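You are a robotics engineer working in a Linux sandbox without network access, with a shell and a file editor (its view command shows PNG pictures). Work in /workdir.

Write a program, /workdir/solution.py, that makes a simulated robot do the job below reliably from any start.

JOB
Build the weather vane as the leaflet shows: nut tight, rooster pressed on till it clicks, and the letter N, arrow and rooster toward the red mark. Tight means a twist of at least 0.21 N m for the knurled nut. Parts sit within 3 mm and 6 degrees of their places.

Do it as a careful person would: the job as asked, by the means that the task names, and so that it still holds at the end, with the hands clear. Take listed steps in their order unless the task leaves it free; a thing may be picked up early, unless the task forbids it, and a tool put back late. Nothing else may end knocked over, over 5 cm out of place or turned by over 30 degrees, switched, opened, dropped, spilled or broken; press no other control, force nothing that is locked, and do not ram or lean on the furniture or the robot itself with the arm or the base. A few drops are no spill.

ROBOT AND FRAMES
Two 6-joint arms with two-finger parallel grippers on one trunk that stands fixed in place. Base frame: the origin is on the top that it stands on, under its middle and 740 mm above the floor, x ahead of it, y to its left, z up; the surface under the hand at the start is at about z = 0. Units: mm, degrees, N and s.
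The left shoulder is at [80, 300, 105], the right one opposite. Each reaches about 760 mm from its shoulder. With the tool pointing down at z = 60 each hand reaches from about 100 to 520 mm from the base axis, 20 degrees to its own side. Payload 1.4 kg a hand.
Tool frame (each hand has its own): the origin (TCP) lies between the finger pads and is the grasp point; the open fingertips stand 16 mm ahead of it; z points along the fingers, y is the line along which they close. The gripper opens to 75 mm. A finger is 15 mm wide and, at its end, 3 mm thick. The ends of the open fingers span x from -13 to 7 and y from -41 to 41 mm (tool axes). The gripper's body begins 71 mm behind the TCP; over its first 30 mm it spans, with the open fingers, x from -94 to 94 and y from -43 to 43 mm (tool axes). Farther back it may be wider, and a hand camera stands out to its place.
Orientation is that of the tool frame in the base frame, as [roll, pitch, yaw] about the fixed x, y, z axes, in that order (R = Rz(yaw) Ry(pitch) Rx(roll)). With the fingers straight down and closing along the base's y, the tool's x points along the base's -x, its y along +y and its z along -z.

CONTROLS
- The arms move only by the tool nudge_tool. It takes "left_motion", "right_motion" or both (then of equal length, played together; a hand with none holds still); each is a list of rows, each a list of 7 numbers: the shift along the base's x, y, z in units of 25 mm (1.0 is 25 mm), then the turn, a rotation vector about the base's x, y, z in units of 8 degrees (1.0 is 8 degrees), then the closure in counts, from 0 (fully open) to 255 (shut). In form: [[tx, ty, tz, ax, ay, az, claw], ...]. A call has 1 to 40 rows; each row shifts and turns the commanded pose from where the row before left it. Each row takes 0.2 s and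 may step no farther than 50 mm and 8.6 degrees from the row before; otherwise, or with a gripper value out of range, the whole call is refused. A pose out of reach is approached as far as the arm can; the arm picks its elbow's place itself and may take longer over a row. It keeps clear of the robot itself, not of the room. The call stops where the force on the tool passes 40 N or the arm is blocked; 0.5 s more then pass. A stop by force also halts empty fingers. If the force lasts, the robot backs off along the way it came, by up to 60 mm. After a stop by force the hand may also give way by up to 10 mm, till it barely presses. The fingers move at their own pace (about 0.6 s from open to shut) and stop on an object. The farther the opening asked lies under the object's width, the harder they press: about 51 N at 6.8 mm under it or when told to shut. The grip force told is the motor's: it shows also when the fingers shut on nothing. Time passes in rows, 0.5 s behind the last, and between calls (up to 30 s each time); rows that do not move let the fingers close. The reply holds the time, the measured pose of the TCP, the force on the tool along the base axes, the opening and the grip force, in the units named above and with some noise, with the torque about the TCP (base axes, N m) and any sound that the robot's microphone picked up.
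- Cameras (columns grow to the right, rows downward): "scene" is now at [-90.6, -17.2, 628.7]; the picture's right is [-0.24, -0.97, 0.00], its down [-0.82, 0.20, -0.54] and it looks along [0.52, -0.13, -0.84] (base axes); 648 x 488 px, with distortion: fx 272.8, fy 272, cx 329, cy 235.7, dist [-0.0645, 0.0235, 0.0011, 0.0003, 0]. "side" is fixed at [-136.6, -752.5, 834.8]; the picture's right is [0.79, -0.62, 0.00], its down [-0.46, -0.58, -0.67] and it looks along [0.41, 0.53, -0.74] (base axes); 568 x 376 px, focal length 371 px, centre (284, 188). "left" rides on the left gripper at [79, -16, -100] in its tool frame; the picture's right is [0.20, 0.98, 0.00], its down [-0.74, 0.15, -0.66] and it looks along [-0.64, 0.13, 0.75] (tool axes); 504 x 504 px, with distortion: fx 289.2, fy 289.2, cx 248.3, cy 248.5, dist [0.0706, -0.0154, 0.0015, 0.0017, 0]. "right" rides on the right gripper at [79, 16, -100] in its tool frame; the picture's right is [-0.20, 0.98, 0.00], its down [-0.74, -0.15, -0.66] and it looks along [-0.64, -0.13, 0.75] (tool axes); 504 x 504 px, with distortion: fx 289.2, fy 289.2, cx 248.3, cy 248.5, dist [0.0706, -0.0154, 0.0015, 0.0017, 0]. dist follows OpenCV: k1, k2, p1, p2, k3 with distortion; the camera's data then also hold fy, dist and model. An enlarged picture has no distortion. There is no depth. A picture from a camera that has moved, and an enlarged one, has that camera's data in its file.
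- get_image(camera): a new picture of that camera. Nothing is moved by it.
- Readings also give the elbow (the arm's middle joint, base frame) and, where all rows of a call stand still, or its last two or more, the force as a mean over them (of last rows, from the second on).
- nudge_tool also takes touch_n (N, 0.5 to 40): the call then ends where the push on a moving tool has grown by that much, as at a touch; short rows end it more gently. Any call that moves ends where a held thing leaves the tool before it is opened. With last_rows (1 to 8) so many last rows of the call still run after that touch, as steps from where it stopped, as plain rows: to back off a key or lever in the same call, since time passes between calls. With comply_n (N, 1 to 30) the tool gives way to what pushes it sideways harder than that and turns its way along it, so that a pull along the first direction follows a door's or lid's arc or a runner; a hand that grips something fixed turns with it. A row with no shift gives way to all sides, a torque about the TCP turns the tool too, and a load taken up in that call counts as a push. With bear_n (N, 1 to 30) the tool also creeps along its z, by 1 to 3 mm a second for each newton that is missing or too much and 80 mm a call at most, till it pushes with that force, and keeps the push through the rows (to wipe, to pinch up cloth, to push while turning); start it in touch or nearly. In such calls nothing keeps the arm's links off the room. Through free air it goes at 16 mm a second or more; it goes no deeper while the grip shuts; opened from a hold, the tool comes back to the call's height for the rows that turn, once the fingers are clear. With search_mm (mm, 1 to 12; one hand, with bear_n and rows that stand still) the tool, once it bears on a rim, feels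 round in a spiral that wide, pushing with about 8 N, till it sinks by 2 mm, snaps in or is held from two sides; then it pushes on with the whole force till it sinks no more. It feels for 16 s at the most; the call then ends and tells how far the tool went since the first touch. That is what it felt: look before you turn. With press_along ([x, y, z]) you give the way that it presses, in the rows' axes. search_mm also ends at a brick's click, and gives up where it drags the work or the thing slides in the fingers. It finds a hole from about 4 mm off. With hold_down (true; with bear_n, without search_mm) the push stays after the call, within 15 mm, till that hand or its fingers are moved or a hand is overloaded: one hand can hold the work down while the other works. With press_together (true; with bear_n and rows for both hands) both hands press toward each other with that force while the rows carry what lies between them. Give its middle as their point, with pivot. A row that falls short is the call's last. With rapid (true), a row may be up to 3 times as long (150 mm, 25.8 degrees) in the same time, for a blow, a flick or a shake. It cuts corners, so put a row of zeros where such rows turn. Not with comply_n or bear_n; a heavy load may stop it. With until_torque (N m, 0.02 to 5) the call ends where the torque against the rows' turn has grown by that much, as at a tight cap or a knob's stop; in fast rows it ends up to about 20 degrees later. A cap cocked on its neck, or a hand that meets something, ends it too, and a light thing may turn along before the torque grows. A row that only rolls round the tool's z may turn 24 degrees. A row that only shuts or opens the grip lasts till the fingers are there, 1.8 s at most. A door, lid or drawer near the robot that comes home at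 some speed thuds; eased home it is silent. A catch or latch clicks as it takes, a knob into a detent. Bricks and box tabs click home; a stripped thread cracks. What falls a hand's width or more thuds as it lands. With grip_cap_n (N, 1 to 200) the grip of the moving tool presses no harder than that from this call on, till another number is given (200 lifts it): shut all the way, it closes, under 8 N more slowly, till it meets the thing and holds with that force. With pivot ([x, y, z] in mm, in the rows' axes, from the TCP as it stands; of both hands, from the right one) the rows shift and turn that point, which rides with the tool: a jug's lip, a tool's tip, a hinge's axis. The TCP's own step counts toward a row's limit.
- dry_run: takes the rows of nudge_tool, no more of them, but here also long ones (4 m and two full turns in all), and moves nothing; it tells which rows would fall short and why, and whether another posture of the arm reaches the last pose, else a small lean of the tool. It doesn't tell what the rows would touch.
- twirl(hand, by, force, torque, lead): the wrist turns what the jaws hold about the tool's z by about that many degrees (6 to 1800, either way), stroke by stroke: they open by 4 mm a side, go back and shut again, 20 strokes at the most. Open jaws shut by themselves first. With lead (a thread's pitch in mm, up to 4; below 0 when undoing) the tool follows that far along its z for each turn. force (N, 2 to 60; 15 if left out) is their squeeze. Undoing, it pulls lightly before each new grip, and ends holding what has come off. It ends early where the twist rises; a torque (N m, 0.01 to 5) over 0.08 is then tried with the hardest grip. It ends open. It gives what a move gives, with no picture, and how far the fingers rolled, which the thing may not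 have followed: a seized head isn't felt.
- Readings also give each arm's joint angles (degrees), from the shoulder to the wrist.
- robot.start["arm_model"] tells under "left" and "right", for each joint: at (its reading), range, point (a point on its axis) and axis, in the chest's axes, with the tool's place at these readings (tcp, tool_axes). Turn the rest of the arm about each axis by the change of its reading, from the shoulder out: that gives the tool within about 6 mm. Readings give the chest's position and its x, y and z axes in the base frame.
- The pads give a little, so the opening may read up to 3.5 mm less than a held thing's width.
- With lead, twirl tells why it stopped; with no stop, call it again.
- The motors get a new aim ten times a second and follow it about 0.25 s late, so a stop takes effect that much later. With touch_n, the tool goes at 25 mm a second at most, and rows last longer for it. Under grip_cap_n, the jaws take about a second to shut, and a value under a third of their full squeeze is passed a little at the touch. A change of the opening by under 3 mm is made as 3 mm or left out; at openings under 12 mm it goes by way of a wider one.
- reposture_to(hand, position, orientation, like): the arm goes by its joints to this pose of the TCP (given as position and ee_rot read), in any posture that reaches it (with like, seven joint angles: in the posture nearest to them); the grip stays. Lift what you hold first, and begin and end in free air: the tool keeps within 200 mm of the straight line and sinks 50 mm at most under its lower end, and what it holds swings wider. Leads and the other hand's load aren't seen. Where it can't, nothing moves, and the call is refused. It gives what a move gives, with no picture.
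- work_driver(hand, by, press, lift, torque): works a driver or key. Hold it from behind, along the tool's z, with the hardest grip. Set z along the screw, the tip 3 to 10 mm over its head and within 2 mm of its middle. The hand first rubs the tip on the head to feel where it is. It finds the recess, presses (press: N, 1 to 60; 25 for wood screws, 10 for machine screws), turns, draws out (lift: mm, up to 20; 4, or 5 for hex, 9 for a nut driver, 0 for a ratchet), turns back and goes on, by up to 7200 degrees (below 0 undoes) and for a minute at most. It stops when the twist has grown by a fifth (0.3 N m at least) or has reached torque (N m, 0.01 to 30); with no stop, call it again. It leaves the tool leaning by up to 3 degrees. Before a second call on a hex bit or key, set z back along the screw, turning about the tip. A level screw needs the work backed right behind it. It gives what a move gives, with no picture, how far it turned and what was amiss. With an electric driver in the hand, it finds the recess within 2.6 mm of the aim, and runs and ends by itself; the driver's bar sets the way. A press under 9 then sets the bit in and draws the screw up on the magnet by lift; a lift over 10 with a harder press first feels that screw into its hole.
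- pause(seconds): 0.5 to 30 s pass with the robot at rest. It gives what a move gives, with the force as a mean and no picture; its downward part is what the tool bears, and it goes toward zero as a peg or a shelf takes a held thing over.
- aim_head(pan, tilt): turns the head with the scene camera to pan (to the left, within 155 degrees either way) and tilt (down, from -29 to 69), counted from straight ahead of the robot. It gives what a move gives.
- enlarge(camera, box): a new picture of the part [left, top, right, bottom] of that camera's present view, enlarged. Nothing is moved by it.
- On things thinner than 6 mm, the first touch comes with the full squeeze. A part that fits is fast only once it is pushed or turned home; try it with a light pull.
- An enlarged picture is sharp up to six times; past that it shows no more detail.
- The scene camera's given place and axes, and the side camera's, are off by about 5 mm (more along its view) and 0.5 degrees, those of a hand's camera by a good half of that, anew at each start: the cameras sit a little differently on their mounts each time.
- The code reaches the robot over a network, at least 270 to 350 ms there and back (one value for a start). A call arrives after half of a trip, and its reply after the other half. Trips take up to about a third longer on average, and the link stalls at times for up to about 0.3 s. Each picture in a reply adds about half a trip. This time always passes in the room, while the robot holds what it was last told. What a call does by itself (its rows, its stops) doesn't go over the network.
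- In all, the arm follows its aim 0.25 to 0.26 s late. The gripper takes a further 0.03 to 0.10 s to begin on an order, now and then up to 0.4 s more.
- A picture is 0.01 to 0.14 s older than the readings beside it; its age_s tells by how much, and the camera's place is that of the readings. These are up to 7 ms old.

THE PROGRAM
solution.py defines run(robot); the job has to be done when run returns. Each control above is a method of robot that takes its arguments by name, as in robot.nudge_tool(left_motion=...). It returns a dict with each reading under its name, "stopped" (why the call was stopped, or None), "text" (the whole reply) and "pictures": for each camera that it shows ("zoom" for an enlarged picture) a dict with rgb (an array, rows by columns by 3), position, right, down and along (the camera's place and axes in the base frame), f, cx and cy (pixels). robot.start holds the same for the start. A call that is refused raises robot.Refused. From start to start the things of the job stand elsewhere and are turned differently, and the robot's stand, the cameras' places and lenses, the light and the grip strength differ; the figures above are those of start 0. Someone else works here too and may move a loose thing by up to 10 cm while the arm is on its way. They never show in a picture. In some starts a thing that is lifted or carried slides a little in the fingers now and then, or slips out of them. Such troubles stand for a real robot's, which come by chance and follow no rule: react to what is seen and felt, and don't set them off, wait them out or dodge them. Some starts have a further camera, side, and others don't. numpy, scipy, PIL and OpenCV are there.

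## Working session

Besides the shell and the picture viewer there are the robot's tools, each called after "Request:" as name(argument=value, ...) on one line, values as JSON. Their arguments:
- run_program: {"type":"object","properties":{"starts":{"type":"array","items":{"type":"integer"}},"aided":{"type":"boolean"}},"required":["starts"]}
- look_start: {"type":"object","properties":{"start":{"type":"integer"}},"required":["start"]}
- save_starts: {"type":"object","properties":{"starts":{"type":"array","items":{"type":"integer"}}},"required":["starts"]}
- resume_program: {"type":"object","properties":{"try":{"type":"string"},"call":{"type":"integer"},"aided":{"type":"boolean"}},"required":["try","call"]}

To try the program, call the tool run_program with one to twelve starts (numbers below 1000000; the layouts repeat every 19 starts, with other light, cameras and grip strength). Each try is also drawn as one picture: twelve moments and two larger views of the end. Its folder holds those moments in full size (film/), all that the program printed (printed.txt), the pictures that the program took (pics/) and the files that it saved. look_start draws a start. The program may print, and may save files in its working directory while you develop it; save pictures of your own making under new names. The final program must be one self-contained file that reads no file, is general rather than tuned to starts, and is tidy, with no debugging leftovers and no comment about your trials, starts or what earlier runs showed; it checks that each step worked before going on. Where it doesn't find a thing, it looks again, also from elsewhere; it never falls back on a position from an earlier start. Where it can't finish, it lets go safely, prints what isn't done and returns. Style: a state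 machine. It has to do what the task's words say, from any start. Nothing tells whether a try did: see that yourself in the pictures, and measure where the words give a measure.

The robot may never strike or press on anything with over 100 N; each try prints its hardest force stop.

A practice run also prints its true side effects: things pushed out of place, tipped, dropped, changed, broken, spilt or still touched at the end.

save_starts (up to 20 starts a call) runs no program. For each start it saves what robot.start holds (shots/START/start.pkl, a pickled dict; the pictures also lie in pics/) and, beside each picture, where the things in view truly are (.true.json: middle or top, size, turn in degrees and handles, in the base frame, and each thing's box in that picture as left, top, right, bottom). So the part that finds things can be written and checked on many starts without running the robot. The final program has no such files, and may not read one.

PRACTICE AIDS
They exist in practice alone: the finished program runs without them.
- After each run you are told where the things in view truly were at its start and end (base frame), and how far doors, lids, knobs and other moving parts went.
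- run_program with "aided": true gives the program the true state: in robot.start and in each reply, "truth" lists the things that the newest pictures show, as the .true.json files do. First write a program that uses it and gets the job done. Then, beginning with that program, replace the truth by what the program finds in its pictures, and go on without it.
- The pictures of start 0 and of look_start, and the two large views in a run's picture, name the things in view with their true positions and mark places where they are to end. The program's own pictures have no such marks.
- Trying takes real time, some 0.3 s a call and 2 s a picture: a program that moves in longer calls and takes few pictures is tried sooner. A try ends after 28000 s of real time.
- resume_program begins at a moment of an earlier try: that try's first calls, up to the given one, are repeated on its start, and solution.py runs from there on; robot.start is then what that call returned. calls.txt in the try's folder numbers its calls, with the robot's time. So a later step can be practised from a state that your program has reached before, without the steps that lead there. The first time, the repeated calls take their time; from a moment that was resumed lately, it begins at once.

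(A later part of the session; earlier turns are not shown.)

```bash
cd /workdir && cat src/s55_grips.py
```

```text
# ---------------------------------------------------------------- the leaflet's steps and how each part can be held

ANY_TURN = range(0, 360, 15)
QUARTERS = (0, 90, 180, 270)
MAST_TIP = 176
SIDEWAYS = (82, 90, 104, 118, 132, -48, -62, -76, -90, -104)  # tilts for parts that lie on their side
STANDOFF = shift(z=-50)
HOVER = 12  # how far over its berth a part is brought
DETOUR, HAND_OVER = 2, 3  # the costs of setting a part down on its way, and of passing it from hand to hand


class Hold:
    """A grip on a part: the tool's pose in the part's frame, the part's width there, and how unwelcome the grip is.

    Only a firm hold will do for putting the part in its final place.
    """
    further = 0  # how far the fingertips are sent on before they shut, to be sure that they are down on the ground

    def __init__(self, name, tool, width, spare, cost, firm):
        self.name, self.tool, self.width, self.cost, self.firm = name, tool, width, cost, firm
        self.opening = min(width + spare, 75)

    def tightness(self):
        """The cost of how near the open hand comes to the part itself; it is infinite where they would touch."""
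        points = as_balls(carry(inverse(self.tool), SHAPES[self.name].hull(4)), 0)
        hand, body = (gaps(balls, points).min() for balls in (hand_balls("right", self.opening), BODY_BALLS))
        return max(1 - body / 22, 0) ** 2 if hand > 1.5 and body > 7 else np.inf

    @functools.lru_cache(None)
    def shortfall(self, height):
        """How far above its seat, at this height on the mast, the hand has to stop before its palm meets the tip."""
        balls = place_balls(self.tool[:3, 3] + height * UP, self.tool[:3, :3], BODY_BALLS)
        rises = np.arange(0, 200, 2)
        apart = SHAPES["mast"].solids[-1].distance(balls[:, :3] + rises[:, None, None] * UP) - balls[:, 3]
        return rises[np.argmax(apart.min(1) > 4)]


def holds(name, centres, yaws, tilts, aheads, width, spare=24, best=35, cost=0.0, firm=True, slant=0):
    """A family of holds; the first centre, the first depth and the best tilt are the most welcome."""
    return [Hold(name, pose(ry(slant), centre) @ tool_pose((0, 0, 0), yaw, tilt) @ shift(z=-ahead), width, spare,
                 cost + 0.1 * k + 0.15 * n + abs(abs(tilt) - best) / 80, firm)
            for k, centre in enumerate(centres) for yaw in yaws for tilt in tilts for n, ahead in enumerate(aheads)]


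def heights(*zs, x=0.0):
    return [(x, 0, z) for z in zs]


def all_round(thickness, face, *spans):
    """Families of holds from any side for a flat part that has fallen: by its faces at a point, or across a span.

    A span is a middle (x, z), a width and its slant from level; the fingertips stay just clear of what the part lies on.
    """
    yield [face], (0, 180), range(-165, 181, 15), (4, 12, 20), thickness, 14, 30, 2, False
    for (x, z, width, slant), tilt in itertools.product(spans, range(-165, 181, 15)):
        cosine, sine = np.abs(rz(tilt)[:2, 0])
        aheads = [15 + (clear - thickness / 2 + 6 * cosine) / sine for clear in (1.4, 2.6)] if sine > 0.7 else [10]
        yield [(x, 0, z)], (90, 270), [tilt], aheads, width, 12, 90, 2, True, slant


def end_to_end(height, ahead):
    """Families of holds on the two ends of a round part that lies on its side."""
    return [(heights(height / 2), [90], [0], [ahead], height, 18, 0, 3, False, 90)]


def resting(shape, rot):
    """A shape's pose when it lies on the table like this, with its middle over the origin."""
    points = shape.hull(2) @ rot.T
    return pose(rot, -np.r_[(points.min(0) + points.max(0))[:2] / 2, points[:, 2].min()])


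class Part:
    """A step of the leaflet: the part goes to its seat on the host, which it first meets at the entry height above it.

    It looks the same at the given turns, and after a fall it lies tipped by one of the given angles. In its slot on the
    holder it has so much play that the fingers may meet it at one of the skews, and turn it as they shut.
    The awkward holds are kept for when it has fallen.
    """

    def __init__(self, name, host, seat, entry, same, tipped, *families, awkward=(), skews=()):
        self.name, self.host, self.seat, self.entry, self.same, self.skews = name, host, seat, entry, same, skews
        self.holds, self.awkward = ([hold for family in some for hold in holds(name, *family)] for some in (families, awkward))
        for hold in self.awkward:
            hold.further = 4
        self.rests = [resting(SHAPES[name], rx(angle)) for angle in tipped]
        self.size = max(norm(carry(rest, SHAPES[name].hull())[:, :2]).max() for rest in self.rests)
        self.colour = int(SHAPES[name].sharp[0, 12])
        ends = [np.eye(4)] + [pose(rx(180), SHAPES[name].hull()[:, 2].max() * UP)] * SHAPES[name].round
        self.symmetries = np.array([end @ spin(turn) for end in ends for turn in same])


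def on_mast(name, height, same, tipped, *families, awkward=()):
    return Part(name, "mast", shift(z=height), MAST_TIP - height, same, tipped, *families, awkward=awkward)


def on_cross(name, bearing, turn, edges, same=(0,)):
    """A letter is held by its faces or by its edges, which lie at these two places along it."""
    return Part(name, "cross", spin(bearing) @ shift(85.2, 0, 18) @ spin(turn - bearing), 13, same, (90, -90),
                (heights(22, 16), (0, 180), range(-20, 72, 4), (4, 9), 6, 24, 30),
                (heights(17, x=np.mean(edges)), (90, 270), range(-20, 72, 4), (6, 10), np.ptp(edges), 15, 33, 0.3),
                awkward=all_round(6.2, (0, 0, 22), (0, 4, 29.8, 0), (0, -8.5, 10, 0), (np.mean(edges), 36, np.ptp(edges), 0),
                                  (14.5, 21.3, 42.3, 90), (-14.5, 21.3, 42.3, 90)))


TILTS = [*range(-30, 76, 4), *SIDEWAYS]
PARTS = {part.name: part for part in (
    Part("mast", "base", shift(z=55.5), 32, QUARTERS, [93.7],
         (heights(60, 45, 75, 90, 105), [0], range(24, 92, 4), (0, 10), 12, 28, 62),
         awkward=[(heights(50, 80, 110), [0], (*SIDEWAYS[1:], -118), (10, 13), 12, 18, 62, 1)]),
    on_mast("sleeve", 5, ANY_TURN, (0, 90), (heights(16), [0], TILTS, [5], 28), awkward=end_to_end(25, 8)),
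    on_mast("large ball", 30, ANY_TURN, (0, 35, 55, 72, 90), (heights(25), [0], TILTS, [3], 56), awkward=end_to_end(50.2, 0)),
    on_mast("cross", 80, QUARTERS, (0, 180), (heights(18), [0], TILTS, [11], 24.8),
            ([(45, 0, 4), (64, 0, 4)], (0, 180), (0, 20, 40, 140, 160, 180, 200), [11], 7.7, 24, 20, 1, False)),
    on_cross("S", 180, 0, (-14.9, 15)), on_cross("N", 0, 0, (-15, 15)),
    on_cross("W", 90, 90, (-20.2, 20.2), (0, 180)), on_cross("E", 270, 90, (-13.2, 14.8)),
    on_mast("small ball", 104, ANY_TURN, (0, 48, 70, 90), (heights(16), [0], TILTS, [5], 40), awkward=end_to_end(31.8, 2)),
    on_mast("nut", 142, ANY_TURN, (0, 90), (heights(9), [0], TILTS, [12], 30.7, 24, 30), awkward=end_to_end(14, 8)),
    on_mast("arrow", 150, (0,), (0, 90, -90), (heights(39), (90, 270), TILTS, [9], 21.8, 24, 40),
            (heights(22), (0, 180), TILTS, [6], 21.7, 24, 30, 0.3),
            ([(55, 0, 24), (-48, 0, 24)], (0, 180), range(-30, 50, 10), [6], 7.6, 24, 20, 1, False),
            awkward=all_round(7.6, (70, 0, 24), (40, 24, 7.6, 90), (-35, 24, 7.6, 90), (85, 24, 7.6, 90), (-95, 24, 37.8, 90))),
    Part("rooster", "arrow", shift(z=46), 12, (0,), (90, -90),
         (heights(40, 33, 47, 27), (0, 180), range(22, 80, 2), (4, 9, 14), 8, 24, 50),
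         ([(23, 0, 70), (-27, 0, 72)], (0, 180), range(-20, 70, 10), [8], 8, 24, 30, 1, False),
         awkward=all_round(7.9, (0, 0, 40), (22.1, 64, 19.5, 12), (0, 39, 32, 90), (0, -7, 14, 0), (0, 3, 25.9, 0)),
         skews=(-8, -4, 4, 8)))}


# ---------------------------------------------------------------- choosing arm, hold and way

class Berth:
    """Where a part can be put: a seat on a host (None is the table), met at the entry height, with its turns' costs.

    A part that is not to stand upright there has a rest. At a berth that is aloft, the other hand takes it over.
    """

    def __init__(self, host, seat, entry, turns, final=False, rest=np.eye(4), aloft=False):
        self.host, self.seat, self.entry, self.turns = host, seat, entry, turns
        self.final, self.rest, self.aloft = final, rest, aloft

    def pose(self):
        return self.host.pose() @ self.seat if self.host else self.seat

    def place(self, turn=0):
        """The pose of a part that has been put here."""
        return self.pose() @ spin(turn) @ self.rest

    def threaded(self):
        return self.host is not None and self.host.name == "mast"

    def mouth(self):
        """The height over the seat at which the host ends."""
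        return self.entry if self.threaded() else 0

    def shortfall(self, hold):
        return hold.shortfall(self.seat[2, 3]) if self.threaded() else 0

    def deep_enough(self, hold):
        """The height over the seat from which a part that is let go finds the rest of its way."""
        if self.threaded():
            return max(self.shortfall(hold) + 8, min(self.entry - 24, 45) * SHAPES[hold.name].round)
        return 0.5 * self.entry

    def receive(self, thing, turn):
        """The thing has been put here; a turn that makes no difference to it is left out."""
        seat = self.seat if self.host and turn in PARTS[thing.name].same else self.seat @ spin(turn)
        thing.put(self.host, seat @ self.rest, (0.5, 0.5, 0.7, 1.2, 1.2, 2.5) if self.host else ON_TABLE, self.entry)


class End:
    """One end of a carry for one arm: for each hold, the ways (lists of tool poses) by which that end can be served."""

    def __init__(self, arm, space, holds, turns, ways, costs, spare=None, least=3.5):
        self.space, self.holds, self.turns, self.spare, self.least, self.known = space, holds, list(turns), spare, least, {}
        self.joints, room = backward(arm.hand, ways), arm.room(ways).min(-1)
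        twisted = np.square(self.joints[..., 4:] / 100).sum(-1).max(-1)
        self.costs = np.where(room > least, costs + 2 * np.maximum(1 - room / 18, 0) ** 2 + 0.5 * twisted, np.inf)
        self.bounds = self.costs.min(1)

    def best(self, k):
        """The least cost for a hold, now with clearance, and the turn that has it."""
        if k not in self.known:
            hold, best = self.holds[k], (np.inf, None)
            for n in np.argsort(self.costs[k]):
                if self.costs[k, n] < best[0] - 0.05 and self.costs[k, n] + hold.tightness < best[0] - 0.05:
                    gap = hold.opening if self.spare is None else min(hold.width + self.spare, 75)
                    clear = self.space.clearance(self.joints[k, n], gap, 4).min()
                    cost = self.costs[k, n] + hold.tightness + 2 * max(1 - clear / 20, 0) ** 2
                    if clear > self.least and cost < best[0]:
                        best = cost, self.turns[n]
            self.known[k] = best
        return self.known[k]

    def varied(self, count=None):
        """The best among so many first holds as (cost, hold, turn), without those that are much like a better one."""
        kept = []
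        for cost, k in sorted((self.best(k)[0] + hold.cost, k) for k, hold in enumerate(self.holds[:count])):
            if cost < np.inf and all(norm(difference(self.holds[k].tool, other.tool)) > 14 for _, other, _ in kept):
                kept.append((cost, self.holds[k], self.best(k)[1]))
        return kept


def approach(grips):
    return [grips @ STANDOFF, grips @ shift(z=-22), grips]


def pick_end(arm, space, part, holds, where, entry, costs):
    """The turns of this end are sides: a frame in which the part looks the same, and a skew."""
    sides = list(itertools.product(part.symmetries, (0, *part.skews) if entry > 0 else [0]))
    frames = np.array([where @ symmetry @ spin(skew) for symmetry, skew in sides])
    grips = frames @ np.array([hold.tool for hold in holds])[:, None]
    ways = np.stack([*approach(grips), shift(z=entry + 10) @ grips], 2)
    return End(arm, space, holds, sides, ways, np.add(costs, [abs(skew) / 6 for _, skew in sides]))


def place_end(arm, space, holds, berth, least=3.5):
    goals = about(berth.pose(), berth.turns, berth.rest @ np.array([hold.tool for hold in holds])[:, None])
    shortfalls = np.array([[berth.shortfall(hold)] for hold in holds])
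    low, high = goals.copy(), shift(z=berth.entry + 10) @ goals
    low[..., 2, 3] += shortfalls
    ways = np.stack([high, (low + high) / 2, low, low @ shift(z=-35)], 2)
    unfit = np.array([[np.inf if berth.final and not hold.firm else 0] for hold in holds])
    return End(arm, space, holds, berth.turns, ways, shortfalls / 25 + unfit + list(berth.turns.values()), 12, least)


class Leg:
    """One carry: which arm takes the part, with which hold, from which side, to which berth and at which turn there."""

    def __init__(self, cost=np.inf, arm=None, hold=None, side=None, berth=None, turn=0):
        self.cost, self.arm, self.hold, self.side, self.berth, self.turn = cost, arm, hold, side, berth, turn


def price(leg):
    return leg.cost


def best_leg(picks, places, berth, limit=np.inf):
    """The cheapest carry between two ends, each given for both arms; its cost is infinite if none is under the limit."""
    best = Leg()
    options = [(pick.bounds[k] + places[arm].bounds[k] + hold.cost, arm.hand, k, arm, hold)
               for arm, pick in picks.items() for k, hold in enumerate(pick.holds)]
    for bound, _, k, arm, hold in sorted(options):
        if bound >= min(best.cost, limit):
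            break
        first, side = picks[arm].best(k)
        if first + places[arm].bounds[k] + hold.cost < min(best.cost, limit):
            second, turn = places[arm].best(k)
            if first + second + hold.cost < min(best.cost, limit):
                best = Leg(first + second + hold.cost, arm, hold, side, berth, turn)
    return best


def table_places(rig, thing, rest):
    """Clear places for a part with this rest on the table, the best first."""
    solids, points = rig.solids(thing) + STAND, carry(rest, thing.shape.hull(15))
    same = PARTS[thing.name].same if lean(rest) < 1 else (0,)
    found = []
    for spot, turn in itertools.product(grid(range(220, 580, 50), range(-500, 501, 50), 0), range(0, 360 // len(same), 30)):
        seat = pose(rz(turn), spot)
        if (clear := min(solid.distance(carry(seat, points)).min() for solid in solids)) > 25:
            cost = norm(spot - rig.things["base"].pose()[:3, 3] / 2 - (150, 0, 0)) / 8 - min(clear, 70)
            found.append((cost, Berth(None, seat, 0, dict.fromkeys(same, 0), rest=rest)))
    return [berth for _, berth in sorted(found, key=lambda entry: entry[0])[:80]]


def resting_places(rig, part):
    """Berths at which a part can be stood up, to be taken again in another way."""
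    holder = rig.things["holder"]
    if part.name in LETTER_OUTLINES:
        return [Berth(holder, SLOTS["mast"] @ spin(turn), 13, {0: 0}) for turn in ANY_TURN]
    if part.name in SLOTS:
        return [Berth(holder, SLOTS[part.name], part.entry, {turn: 0}) for turn in (0, 180)]
    return table_places(rig, rig.things[part.name], np.eye(4))


def lying_places(rig, part):
    for rest in part.rests:
        if abs(lean(rest) - 90) < 5:
            yield from table_places(rig, rig.things[part.name], rest)


@functools.lru_cache
def meeting_poses(hand):
    """Poses at which a hand may hold a part out to the other hand."""
    options = grid((190, 260, 330, 400), (-110, -40, 30), (150, 220, 290), (20, 50, 80, 110), (15, 40, 65), (0, -45, 45, -90, 90))
    return np.array([tool_pose((x, y * SIDE[hand], z), yaw * SIDE[hand], tilt) @ spin(roll)
                     for x, y, z, yaw, tilt, roll in options])


def meeting(giver, taker, given, taken, solids):
    """The cost and the part's pose of the best place where the two hands can hold it like this at the same time."""
    tools = meeting_poses(giver.hand)
    places = tools @ inverse(given.tool)
    grips = np.stack(approach(places @ taken.tool), 1)
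    room = np.minimum(giver.room(tools), taker.room(grips).min(1))
    costs = np.where(room > 8, 2 * np.maximum(1 - room / 35, 0) ** 2 + 0.3 * (1 - places[:, 2, 2]), np.inf)
    load = as_balls(carry(inverse(given.tool), SHAPES[given.name].hull(10)), 3)
    space = Space(giver.hand, given.opening, solids, load=load, floor=LOW_THINGS)
    for k in np.argsort(costs)[:min(np.isfinite(costs).sum(), 120)]:
        joints = backward(giver.hand, np.array(approach(tools[k])))
        if space.clearance(joints).min() > 25:
            other = Space(taker.hand, taken.opening, solids, joints[2:], other_gap=given.width)
            if other.clearance(backward(taker.hand, grips[k])).min() > 9:
                return costs[k], places[k]
    return np.inf, None


def hands_apart(given, taken):
    """The distance between two hands that hold the same part, the second one with its fingers open."""
    first, second = (place_balls(hold.tool[:3, 3], hold.tool[:3, :3], hand_balls("right", gap))
                     for hold, gap in ((given, given.width), (taken, taken.opening)))
    return gaps(first, second).min()


def best_hand_over(rig, picks, places, solids, limit=np.inf):
    """The cheapest carry to a place in the air from which the other hand brings the part to the second end."""
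    best = Leg()
    for giver, pick in picks.items():
        taker, usual = rig.other(giver), len(PARTS[pick.holds[0].name].holds)
        pairs = [(first + second + HAND_OVER, given, side, taken) for (first, given, side), (second, taken, _)
                 in itertools.product(pick.varied(), places[taker].varied(usual)) if hands_apart(given, taken) > 13]
        for cost, given, side, taken in sorted(pairs, key=lambda pair: pair[0])[:40]:
            more, where = meeting(giver, taker, given, taken, solids) if cost + 0.5 < limit else (np.inf, None)
            if cost + more < limit:
                berth = Berth(None, shift(*where[:3, 3] - HOVER * UP), 0, {0: 0}, rest=pose(where[:3, :3]), aloft=True)
                best, limit = Leg(cost + more, giver, given, side, berth), cost + more
    return best


class Way:
    """Plans how a part gets from where it is to a berth; holds like those of the shunned legs are avoided."""

    def __init__(self, rig, part, shunned):
        self.rig, self.part, self.shunned, thing = rig, part, shunned, rig.things[part.name]
        fallen = thing.parent is None and (lean(thing.pose()) > 10 or part.name in SLOTS)
        self.holds = part.holds + part.awkward if fallen else part.holds
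        if isinstance(giver := thing.parent, Arm):
            taker = rig.other(giver)
            beside = Space(taker.hand, 75, self.solids(), [giver.true_joints()], other_gap=giver.gap)
            self.source = self.picks(self.holds, thing.pose(), -10, {taker: beside})
        else:
            self.source = self.picks(self.holds, thing.pose(), thing.entry, self.spaces())

    def solids(self):
        return self.rig.solids(self.rig.things[self.part.name])

    def spaces(self):
        return {arm: Space(arm.hand, 75, self.solids()) for arm in self.rig.arms.values()}

    def picks(self, holds, where, entry, spaces):
        def dislike(arm, hold):
            return 2 * sum(leg.arm is arm and norm(difference(leg.hold.tool, hold.tool)) < 14 for leg in self.shunned)

        return {arm: pick_end(arm, space, self.part, holds, where, entry, [[dislike(arm, hold)] for hold in holds])
                for arm, space in spaces.items()}

    def places(self, berth):
        return {arm: place_end(arm, space, self.holds, berth) for arm, space in self.spaces().items()}

    def first_leg(self, goal, limit=np.inf):
        """A carry straight to the goal or, where that is much easier, to a rest or the other hand; it costs the whole way."""
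        target = self.places(goal)
        best, least = best_leg(self.source, target, goal, limit), min(end.bounds.min() for end in target.values())
        if least == np.inf:
            return best
        for berth in resting_places(self.rig, self.part):
            if (spare := min(best.cost - 0.1, limit) - DETOUR) < least + 0.5:
                break
            if (first := best_leg(self.source, self.places(berth), berth, spare - least)).arm:
                onward = self.picks(self.part.holds, berth.place(), berth.entry, self.spaces())
                first.cost += DETOUR + best_leg(onward, target, goal, spare - first.cost).cost
                best = min(best, first, key=price)
        if min(best.cost, limit) > least + HAND_OVER + 1.5:
            best = min(best, best_hand_over(self.rig, self.source, target, self.solids(), min(best.cost, limit)), key=price)
        return best

    def legs(self, goal):
        """The first leg to the goal; then those by which the part is at least stood up, or laid in the open."""
        yield self.first_leg(goal)
        if not any(end.varied() for end in self.source.values()):
            return
        berths = resting_places(self.rig, self.part)
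        yield from (best_leg(self.source, self.places(berth), berth) for berth in berths)
        for berth in berths[:12:3] + berths[1:2]:
            yield best_hand_over(self.rig, self.source, self.places(berth), self.solids())
        yield from (best_leg(self.source, self.places(berth), berth) for berth in lying_places(self.rig, self.part))

    def next_leg(self, goal):
        return next((leg for leg in self.legs(goal) if leg.arm), None)


def openness(solids, spots):
    """How wide a cone over each of these spots is free for a hand; 1 is open ground."""
    rises = np.array([25, 55, 100, 140])
    return np.min([solid.distance(spots[:, None] + rises[:, None] * UP) / rises for solid in solids], (0, 2)).clip(max=1)


def shoves(rig, thing):
    """Pushes that take a part toward open ground, drawn at random: cost, the tool's first pose, its gap, and the shift."""
    points, solids = carry(thing.pose(), thing.shape.hull(3)), rig.solids(thing) + STAND
    middle, lengths = np.r_[points.mean(0)[:2], 0], np.arange(0, 121, 10)
    for frame in (pose(rz(bearing), middle) for bearing in range(0, 360, 10)):
        shifts, local = lengths[:, None] * frame[:3, 0], carry(inverse(frame), points)
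        clear = np.min([solid.distance(points + shifts[:, None] + 2 * UP) for solid in solids], (0, 2))
        spots = middle + shifts + points[:, 2].min() * UP
        gains = openness(solids, spots) + lengths / 1500 - shoulder_distance(spots).clip(450) / 500
        useful = np.flatnonzero(np.cumprod(clear > min(clear[0] - 1, 0)) * (gains > gains[0] + 0.04))
        lane = local[np.abs(local[:, 1]) < 9]
        rear = lane[lane[:, 0] < lane[:, 0].min() + 8].min(0) * (1, 0, 1)
        for k in rig.random.choice(useful, 500) if len(useful) else ():
            yaw, sway = rig.random.uniform(0, 360), rig.random.normal(size=3) * (18, 18, 0)
            tool, gap = pose(from_rotvec(sway)) @ tool_pose((0, 0, 0), yaw), 16 if abs(wrap(yaw, 180)) < 25 else 0
            tips = carry(tool, grid((-8, 5.5), (-gap / 2 - 3, gap / 2 + 3), 15.5))
            at = rear + (-6, 0, rig.random.uniform(1.5, 3.5)) - (tips[:, 0].max(), tips[:, 1].mean(), tips[:, 2].min())
            yield norm(sway) / 300 - gap / 100 + gains[0] - gains[k], frame @ shift(*at) @ tool, gap, shifts[k]


def plan_shove(rig, thing):
    """A leg that puts the fingertips behind a part, and the shift by which they push it, if there is any."""
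    spaces = {arm: Space(arm.hand, 75, rig.solids(thing)) for arm in rig.arms.values()}
    for (_, tool, gap, push), arm in itertools.product(sorted(shoves(rig, thing), key=lambda shove: shove[0]), spaces):
        way = np.array(approach(tool) + [shift(*push * share) @ tool for share in (0.25, 0.5, 0.75, 1)])
        if arm.room(way).min() > 5 and spaces[arm].clearance(backward(arm.hand, way), gap, 4).min() > 4:
            hold = Hold(thing.name, inverse(thing.pose()) @ tool, gap, 0, 0, False)
            if hold.tightness < np.inf:
                return Leg(0, arm, hold, (np.eye(4), 0)), push


def plan_placing(rig, leg, berths):
    """The leg once more, for the hold as it has turned out, to the first of the berths that is in reach, if any is."""
    arm, hold = leg.arm, copy.copy(leg.hold)
    hold.tool = inverse(arm.load.relative())
    space = Space(arm.hand, 75, rig.solids(arm.load))
    for berth in berths:
        cost, turn = place_end(arm, space, [hold], berth, -1).best(0)
        if turn is not None:
            return Leg(cost, arm, hold, None, berth, turn)
```

```bash
cd /workdir && cat src/s65_turn.py src/s25_parts.py
```

```text
# ---------------------------------------------------------------- tightening the nut

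NUT_SEAT, NUT_PITCH = 135.7, 1.25
NUT_HOLDS = holds("nut", heights(9), [0], range(14, 54, 4), [12], 30.7, 14, 30)
TIGHT = 0.38  # N m beyond the arm's friction


def heading_on_base(rig, thing):
    return heading(inverse(rig.things["base"].pose()) @ thing.pose())


def plan_strokes(rig):
    """The arm, the hold and the ends of the longest arc through which a hand can turn the nut."""
    mast, turns = rig.things["mast"], np.arange(0, 360, 5)
    solids = rig.solids(mast, rig.things["nut"], rig.things["small ball"])
    best, most = None, 0
    for arm, hold in itertools.product(rig.arms.values(), NUT_HOLDS):
        low, high = (about(mast.pose() @ shift(z=z), turns, hold.tool) for z in (NUT_SEAT, NUT_SEAT + 8))
        clear = Space(arm.hand, round(hold.opening), solids).clearance(backward(arm.hand, low))
        good = (np.minimum(arm.room(low), arm.room(high)) > 5) & (clear > 8)
        length = -5
        for k in range(2 * len(turns)):
            length = length + 5 if good[k % len(turns)] else -5
            if length >= 40 and (worth := min(length, 130) - 40 * hold.cost) > most:
                spare = max(length - 110, 0) / 2
                best, most = (arm, hold, 5 * k - spare, 5 * k - length + spare), worth
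    if best is None:
        raise Trouble("no hand can turn the nut")
    return best


class Wrench:
    """A hand that turns the nut clockwise, stroke by stroke, from the first angle to the last."""

    def __init__(self, rig):
        self.rig, self.nut, self.mast = rig, rig.things["nut"], rig.things["mast"]
        self.arm, self.hold, self.first, self.last = plan_strokes(rig)
        self.friction = [0.05]

    def height(self):
        return self.nut.relative()[2, 3]

    def arc(self, *angles):
        return about(self.mast.pose() @ shift(z=self.height()), np.linspace(angles[0], angles[-1], 16), self.hold.tool)

    def angle(self):
        middle = (self.first + self.last) / 2
        return middle + wrap(heading(inverse(self.mast.pose()) @ self.arm.pose() @ inverse(self.hold.tool)) - middle)

    def look(self):
        self.rig.unsettle(self.mast)
        self.nut.put(self.mast, shift(z=self.height()), (0.4, 0.4, 1.5, 1, 1, 1), MAST_TIP - NUT_SEAT)
        doubts = {self.mast: None, self.rig.things["small ball"]: None, self.nut: ASKEW}
        return self.nut in look(self.rig, self.rig.cameras[self.arm.hand], doubts, self.nut.points(), 30)

    def come(self):
        middle = (self.first + self.last) / 2
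        park(self.rig, self.rig.other(self.arm))
        self.rig.travel(self.arm, self.arc(middle)[0] @ shift(z=-35), self.hold.opening)
        if not self.look():
            self.nut.lost = True
            raise Trouble("the nut is not to be seen on the mast")
        self.rig.glide(self.arm, self.arc(middle)[0], mm=10)

    def open_at(self, angle):
        self.rig.grip(self.arm, self.hold.opening)
        self.rig.glide(self.arm, *self.arc(self.angle(), angle), mm=30, degrees=8)

    def shut(self, force):
        self.rig.grip(self.arm, 0, grip_cap_n=force)
        if abs(self.arm.gap - self.hold.width + 1) > 4:
            self.rig.grip(self.arm, self.hold.opening)
            raise Trouble("the fingers missed the nut")

    def stroke(self, sink):
        """One light stroke that bears down a little; tells whether the nut resisted."""
        self.shut(30)
        poses = [shift(z=-sink * min(k / 5, 1)) @ where for k, where in enumerate(self.arc(self.first, self.last))]
        stopped = self.rig.push(self.arm, *poses, degrees=7, until_torque=0.15)["stopped"]
        self.nut.anchor = shift(z=NUT_PITCH * (self.angle() - self.first) / 360) @ self.nut.anchor
        if not stopped:
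            self.friction.append(self.arm.torque[2])
        return bool(stopped)

    def pull(self):
        """Turns on in small steps with the hardest grip; returns the greatest twist that the nut took."""
        self.rig.settle(self.arm, self.arc(self.first)[0], 1)
        self.shut(200)
        friction, most = max(np.median(self.friction), 0), 0
        for angle in np.arange(self.first - 3, self.last, -3):
            self.rig.play(self.arm, [self.arm.reading_for(self.arc(angle)[0])] * 3)
            most = max(most, self.arm.torque[2] - friction)
            if most > TIGHT or self.arm.torque[2] - friction < most - 0.12:
                break
        self.rig.relax(self.arm)
        return most

    def square_up(self):
        """Eases the whole vane back through the play of the mast in its socket, until the cross lies square to the base."""
        rig, cross = self.rig, self.rig.things["cross"]
        doubts = {self.mast.parent: None, cross: SWUNG / 3, **dict.fromkeys(borne(rig, cross))}
        for _ in range(4):
            rig.belief.loosen("mast", SWUNG / 4)
            for camera in (head_on(rig, cross.pose()[:3, 3]), rig.cameras[self.arm.hand]):
                look(rig, camera, doubts)
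            if abs(off := heading_on_base(rig, cross)) < 0.7:
                return
            rig.settle(self.arm, self.arc(self.angle())[0])
            self.shut(30)
            rig.push(self.arm, *self.arc(self.angle(), self.angle() - np.clip(off, -6, 6)), degrees=1)
            self.mast.anchor = self.mast.anchor @ spin(-off)
            rig.grip(self.arm, self.hold.opening)

    def leave(self):
        self.rig.glide(self.arm, self.arm.pose() @ shift(z=-35), mm=10)


def tighten(rig):
    wrench, pulls = Wrench(rig), [0]
    wrench.come()
    resisted = False
    for turned in np.arange(0, 12 * 360, wrench.first - wrench.last):
        wrench.open_at(wrench.first)
        if resisted or turned % 500 < wrench.first - wrench.last:
            wrench.look()
        if resisted and wrench.height() < NUT_SEAT + 1.8:
            pulls.append(wrench.pull())
        else:
            resisted = wrench.stroke(2.5 if wrench.height() > PARTS["nut"].seat[2, 3] - 1 else 0.8)
        if tight := max(pulls) > (TIGHT if len(pulls) < 4 else 0.27):
            break
    wrench.open_at((wrench.first + wrench.last) / 2)
    wrench.square_up()
    wrench.leave()
    if not tight:
        raise Trouble("the nut does not come tight")


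# ---------------------------------------------------------------- pressing the rooster on and turning the arrow

LEVERS = {"arrow": [(180, 88, 21), (0, 102, 21)], "cross": [(bearing, 85, 8) for bearing in QUARTERS]}  # bearing, radius, height


def press(rig, arm):
    """Presses the held part straight down, ever harder, until it clicks; the joints' aims lead so that it stays upright."""
    start, force = backward(arm.hand, arm.aim), 0
    lead = give(arm.hand, start, arm.load.relative()[:3, 3])
    while not rig.clicked and force < 30 and joint_room(arm.hand, start + lead * force) > -3:
        rig.play(arm, [forward(arm.hand, start + lead * (force + more)) for more in (0.75, 1.5, 1.5, 1.5)])
        force += 1.5


@functools.lru_cache
def prods(name, way):
    """Tool poses, in the frame of the arrow or the cross, at which the shut fingertips touch it to turn it this way (1 or -1)."""
    riders = [solid.at(part.seat) for part in PARTS.values() if part.host == name for solid in SHAPES[part.name].solids]
    balls, found = hand_balls("right", 0), []
    for (bearing, radius, z), slant, tilt in itertools.product(LEVERS[name], range(-90, 91, 30), (25, 35, 45, 57, 70)):
        tool = spin(bearing) @ tool_pose((radius, 0, z), 90 * way + slant, tilt) @ shift(z=-14)
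        tools = about(np.eye(4), -way * np.arange(0, 12, 0.2), tool)
        centres = place_balls(tools[:, :3, 3], tools[:, :3, :3], balls)[..., :3]
        apart, spare = (np.min([solid.distance(centres) for solid in solids], 0) - balls[:, 3]
                        for solids in (SHAPES[name].solids, riders))
        touch = np.argmax(apart.min(1) > 0)
        if touch and apart[touch, balls[:, 2] < -40].min() > 6 and spare[touch].min() > 3.6:
            found.append(tools[touch])
    return np.array(found)


def plan_swing(rig, thing, angle):
    """The arm and the tool poses of the push that turns a thing farthest toward this angle."""
    way = np.sign(angle)
    turning = [other for other in rig.things.values() if thing in other.bearers()]
    angles = np.r_[-12 * way, -6 * way, np.linspace(0, angle, int(abs(angle) / 6) + 2)]
    where, still = thing.pose(), rig.solids(*turning)
    rooms = [still + [solid.at(where @ spin(turn) @ inverse(where)) for other in turning for solid in other.solids()]
             for turn in angles[2:]]
    poses = about(where, angles, prods(thing.name, way)[:, None])
    best, most = (None, None), 0
    for arm in rig.arms.values():
        slack = np.minimum.accumulate(arm.room(poses), 1)[:, 2:]
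        bounds = np.where(slack > 4, np.abs(angles[2:]) + np.minimum(slack, 20), 0)
        for k in np.argsort(-bounds.max(1)):
            if bounds[k].max() <= most:
                break
            joints, clear = backward(arm.hand, poses[k]), np.inf
            for n in np.flatnonzero(bounds[k]):
                clear = min(clear, Space(arm.hand, 0, still).clearance(joints[n + 2])[0],
                            3 * Space(arm.hand, 0, rooms[n]).clearance(joints[n])[0])
                if clear < 12:
                    break
                if n and (worth := bounds[k, n] - max(30 - clear, 0)) > most:
                    best, most = (arm, poses[k, :n + 3]), worth
    return best


def swing(rig, thing, wanted, slack):
    """Turns the arrow on its pin, or the cross within its play, until its heading on the base is the wanted one."""
    for _ in range(10):
        off = wrap(wanted - heading_on_base(rig, thing))
        if abs(off) < slack:
            return
        arm, poses = plan_swing(rig, thing, off)
        if arm is None and thing.name == "arrow":
            arm, poses = plan_swing(rig, thing, off - 360 * np.sign(off))
        if arm is None:
            raise Trouble(f"no hand reaches the {thing.name}")
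        park(rig, rig.other(arm))
        tools = inverse(thing.pose()) @ poses
        rig.travel(arm, poses[0], 0)
        look(rig, rig.cameras[arm.hand], around(rig, thing.parent, thing, SWUNG), thing.points())
        before = thing.pose()
        rig.settle(arm, before @ tools[1], 1)
        rig.push(arm, *before @ tools[2:], mm=6, degrees=3.5)
        turned = heading(inverse(before) @ arm.pose() @ inverse(tools[2]))
        thing.put(thing.parent, thing.relative() @ spin(turned), (0.5, 0.5, 0.3, 1, 1, 4), thing.entry)
        rig.unsettle(thing.parent)
        rig.glide(arm, about(thing.pose(), [-10 * np.sign(off)], inverse(thing.pose()) @ arm.pose())[0], mm=10)
        if not confirm(rig, thing, [rig.cameras[arm.hand]]):
            raise Trouble(f"the {thing.name} is not to be seen on the mast")
    raise Trouble(f"the {thing.name} does not stay at its heading")


# ---------------------------------------------------------------- the kit, the room and the hand

def outline(text):
    return np.array(text.split(), float).reshape(-1, 2)


LETTER_OUTLINES = {
    "S": outline("""-14.5 13.7 -14.5 10.3 -7 4.7 8.4 4.5 15.2 11.8 11.8 22.7 -5.8 29.1 -7 32.9 -3.1 36.5 4.1 36.5 10.5 32.4
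        13.6 33.6 14.2 36.9 6.6 42.4 -6 42.5 -13.6 35 -13.3 31 -10.6 24.3 6.7 18.2 8.4 13.7 4.8 10 -4.1 10.1 -11.1 15.1"""),
    "N": outline("""-15 5.7 -12 4.3 -9 5.7 -9 30.3 9.6 5.5 12 4.3 15 5.7 15 40.9 12 42.3 9 40.9 9 16.3 -9.6 41.1
        -12 42.3 -15 40.9"""),
    "W": outline("""-11.5 4.7 -6.8 4.7 0 21.8 6.8 4.7 11.5 4.7 20.1 40.6 17.5 42.5 14.3 41.8 8.4 16.8 2.3 32.3 -2.3 32.3
        -8.4 16.8 -14.3 41.8 -17.5 42.5 -20.1 40.6"""),
    "E": outline("""-13.2 7.6 -11.7 6.1 13.4 6.1 14.8 9.1 13.4 12.1 -7.2 12.1 -7.2 21.6 9.2 21.6 10.5 24.6 9.2 27.6 -7.2 27.6
        -7.2 37.1 13.4 37.1 14.8 40.1 13.4 43.1 -11.7 43.1 -13.2 41.6""")}
ROOSTER_BODY = outline("""-5.6 23.1 10.2 23.1 25.3 33.1 31.3 48.1 30.5 49.2 33.3 79.6 42.7 81.2 32.1 85.5 28.5 90.3
    20.5 89.2 9.6 56.3 -10.4 53.9 -20.8 76.6 -29.2 84.5 -36.4 75.9 -35.2 56 -22.4 39 -19.5 32.2""")
ROOSTER_TAIL = outline("""-20.7 76.3 -34.9 93.5 -49.7 90.7 -59.5 76.9 -57.4 73.4 -53.4 72.4 -44.8 83.9 -37.6 84.4
    -31.2 76.3 -34.4 75.1 -41.8 79.3 -44.3 78.7 -54.9 68.2 -58.5 53.6 -55.2 50.8 -51.3 51.2 -47.6 64.4 -41.8 70.2
    -33.4 64.5 -33.1 61.5 -41.6 63.3 -43.2 62 -50.2 51.5 -50.3 38.5 -46.5 36.8 -42.5 38.4 -42.4 49 -38.5 54.7
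    -28.8 51.7""")
ROOSTER_COMB = outline("18.5 86.4 15.5 96.3 22.1 91.8 23.4 100.4 28.2 89.7 33 97.4 32.3 86.5")
ROOSTER_LEG = outline("-5.4 22.4 -6.7 15.3 -4.9 4.1 -0.8 4 -2.8 15 -1 23.7")
ROOSTER_WATTLE = outline("30.6 70.8 34.1 68.1 37.4 73.3 32.3 78")
RED_MARK = outline("41 20.2 41 -20.2 81.8 0")
SHEET = pose(rx(62))
SLOTS = {"mast": shift(80, 45, 43.3), "rooster": shift(-50, 45, 26), "S": shift(-90, -45, 26), "N": shift(-30, -45, 26),
         "W": shift(30, -45, 26), "E": shift(90, -45, 26)}


def square(side):
    return rectangle(side, side)


def tenon(shape, length, width, depth, chamfer, colour):
    return shape.loft([(rectangle(length - 2 * chamfer, width - 2 * chamfer), -depth),
                       (rectangle(length, width), chamfer - depth), (rectangle(length, width), 0)], colour)


def base_shape():
    shape = Shape(2).box(169.4, 129.5, 0, 14, WOOD).box(69.6, 69.6, 14, 19, BLACK).box(25.6, 25.6, 19, 55.5, BLACK)
    for x, y in square(2):
        shape.lathe([(4.2, 14), (4.2, 15.4)], STEEL, shift(72.5 * x, 52.3 * y), False)
        shape.lathe([(4.5, 19), (4.5, 20.2)], STEEL, shift(26.2 * x, 26.2 * y), False)
    return shape.mark(square(15.6), 55.5, BLACK).mark(RED_MARK, 14, RED)


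def holder_shape():
    shape = Shape(2).box(249.4, 149.8, 0, 8, WOOD)
    for name, slot in SLOTS.items():
        length, width = {"mast": (29, 29), "rooster": (32, 24)}.get(name, (28, 24))
        shape.box(length, width, 8, slot[2, 3], WOOD, *slot[:2, 3])
    return shape.mark(square(14.3), 0, WOOD, SLOTS["mast"])


def mast_shape():
    shape = tenon(Shape(1.5), 11.6, 11.6, 32.2, 2, STEEL).lathe([(14, 0), (14, 5.2)], STEEL)
    shape.loft([(square(11.5), 5.2), (square(11.5), 126), (square(8.2), 128.3)], STEEL)
    return shape.lathe([(3.75, 128.3), (3.75, 146.6)], STEEL).lathe([(3.05, 146.6), (3.05, 173.7), (1.45, 176)], STEEL)


def cross_shape():
    shape = Shape(1.5).box(24.8, 24.8, 0, 24, BLACK).mark(square(13.3), 24, BLACK)
    for turn in (pose(rz(angle)) for angle in range(0, 360, 90)):
        shape.box(64, 7.7, 0.3, 7.6, BLACK, 44.4, frame=turn).box(17.6, 13.6, 0, 18, BLACK, 85.2, frame=turn)
        shape.mark(rectangle(14.8, 10.8, 85.2), 18, BLACK, turn)
    return shape


def letter_shape(name):
    shape = tenon(Shape(1), 10, 6, 13, 1.2, BRASS).box(29.8, 6.6, 0, 4.9, BRASS)
    return shape.prism(LETTER_OUTLINES[name], -2.95, 2.95, BRASS, UPRIGHT)


def arrow_shape():
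    shape = Shape(1.5).lathe([(10.85, 0), (10.85, 31.8)], BLACK).box(21.8, 13.6, 31.8, 46, BLACK)
    for ends in ((-64.8, -10.4), (10.4, 92.6)):
        shape.lathe([(3.8, x) for x in ends], BLACK, pose(ry(90), 24 * UP))
    shape.mark(rectangle(16.5, 8.3), 46, BLACK).prism(outline("92.6 8.2 135.5 24.1 92.6 40"), -3.7, 3.7, BLACK, UPRIGHT)
    tail = outline("-64.8 27.5 -77.8 43 -122 43 -106 24.1 -122 5.2 -77.8 5.2 -64.8 20.7")
    return shape.prism(tail, -2, 2, BLACK, UPRIGHT)


def rooster_shape():
    shape = tenon(Shape(1.5), 14, 6, 12, 1.2, COPPER).box(25.9, 7.2, 0, 4, COPPER)
    for plate, half, colour in ((ROOSTER_BODY, 3.95, COPPER), (ROOSTER_TAIL, 2.45, COPPER), (ROOSTER_LEG, 2.45, COPPER),
                                (ROOSTER_LEG + (10, 0), 2.45, COPPER), (ROOSTER_COMB, 1.85, RED), (ROOSTER_WATTLE, 1.85, RED)):
        shape.prism(plate, -half, half, colour, UPRIGHT)
    return shape


def finger_shape(gap):
    """The blades of both fingers, in the tool frame."""
    shape = Shape(1.5)
    for side in (1, -1):
        sections = []
        for z, near, far, back, thick in ((-46, 10.9, -47.5, 4, 26), (-20.2, 8.1, -31.7, 10, 5.7), (15, 4.7, -6.4, 5.9, 2.5)):
            corners = np.array([(far, 0), (near, 0), (back, thick), (far + 1, thick)]) + (0, gap / 2)
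            sections.append(((corners * (1, side))[::side], z))
        shape.loft(sections, BLACK)
    shape.sharp = shape.sharp[shape.sharp[:, 2] > -35]
    return shape


def hand_faces(hand, gap):
    """A slightly generous hull of the hand and its camera, which hides things from other cameras."""
    shape = Shape(100).box(108, 92, -105, -66, BLACK, -42).box(72, 72, -215, -105, BLACK, -44)
    shape.box(34, 34, -118, -84, BLACK, 79, 16 * SIDE[hand]).box(80, 22, -140, -112, BLACK, 28, 8 * SIDE[hand])
    for side in (1, -1):
        sections = (108, 28, -42, 13, -66), (62, 27, -19, 13, -45), (43, 7, -12, 3, -19), (15, 4, -1, 1.6, 16)
        shape.loft([(rectangle(length, width, x, side * (gap / 2 + y)), z) for length, width, x, y, z in sections], BLACK)
    return shape.faces


ARM_FACES = (Shape(100).box(95, 95, -60, 310, BLACK).faces, Shape(100).box(95, 85, -45, 280, BLACK, -48).faces,
             Shape(100).box(125, 75, -110, 20, BLACK, 30).faces)
SHAPES = {
    "base": base_shape(), "holder": holder_shape(), "mast": mast_shape(), "cross": cross_shape(),
    "sleeve": Shape(1, True).lathe([(14, 0), (14, 25)], BLACK).bore(9.3, 25, BLACK),
    "large ball": Shape(1, True).ball(28, 50.2, COPPER).bore(9.25, 50.2, COPPER),
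    "small ball": Shape(1, True).ball(20, 31.8, COPPER).bore(9.15, 31.8, COPPER),
    "nut": Shape(1, True).lathe([(15.35, 0), (15.35, 14)], BRASS).bore(4.2, 14, BRASS),
    "arrow": arrow_shape(), "rooster": rooster_shape(), **{name: letter_shape(name) for name in LETTER_OUTLINES},
    "can": Shape(50).box(250, 160, 0, 205, GREEN, 20).box(270, 40, 0, 305, GREEN, 20).box(220, 50, 20, 305, GREEN, -205),
    "leaflet": Shape(50).box(430, 305, -20, 5, WOOD, 0, 148, SHEET),
    "stand": Shape(2).box(70, 60, 0, 10, WOOD).lathe([(3, 10), (3, 32)], STEEL)}
```

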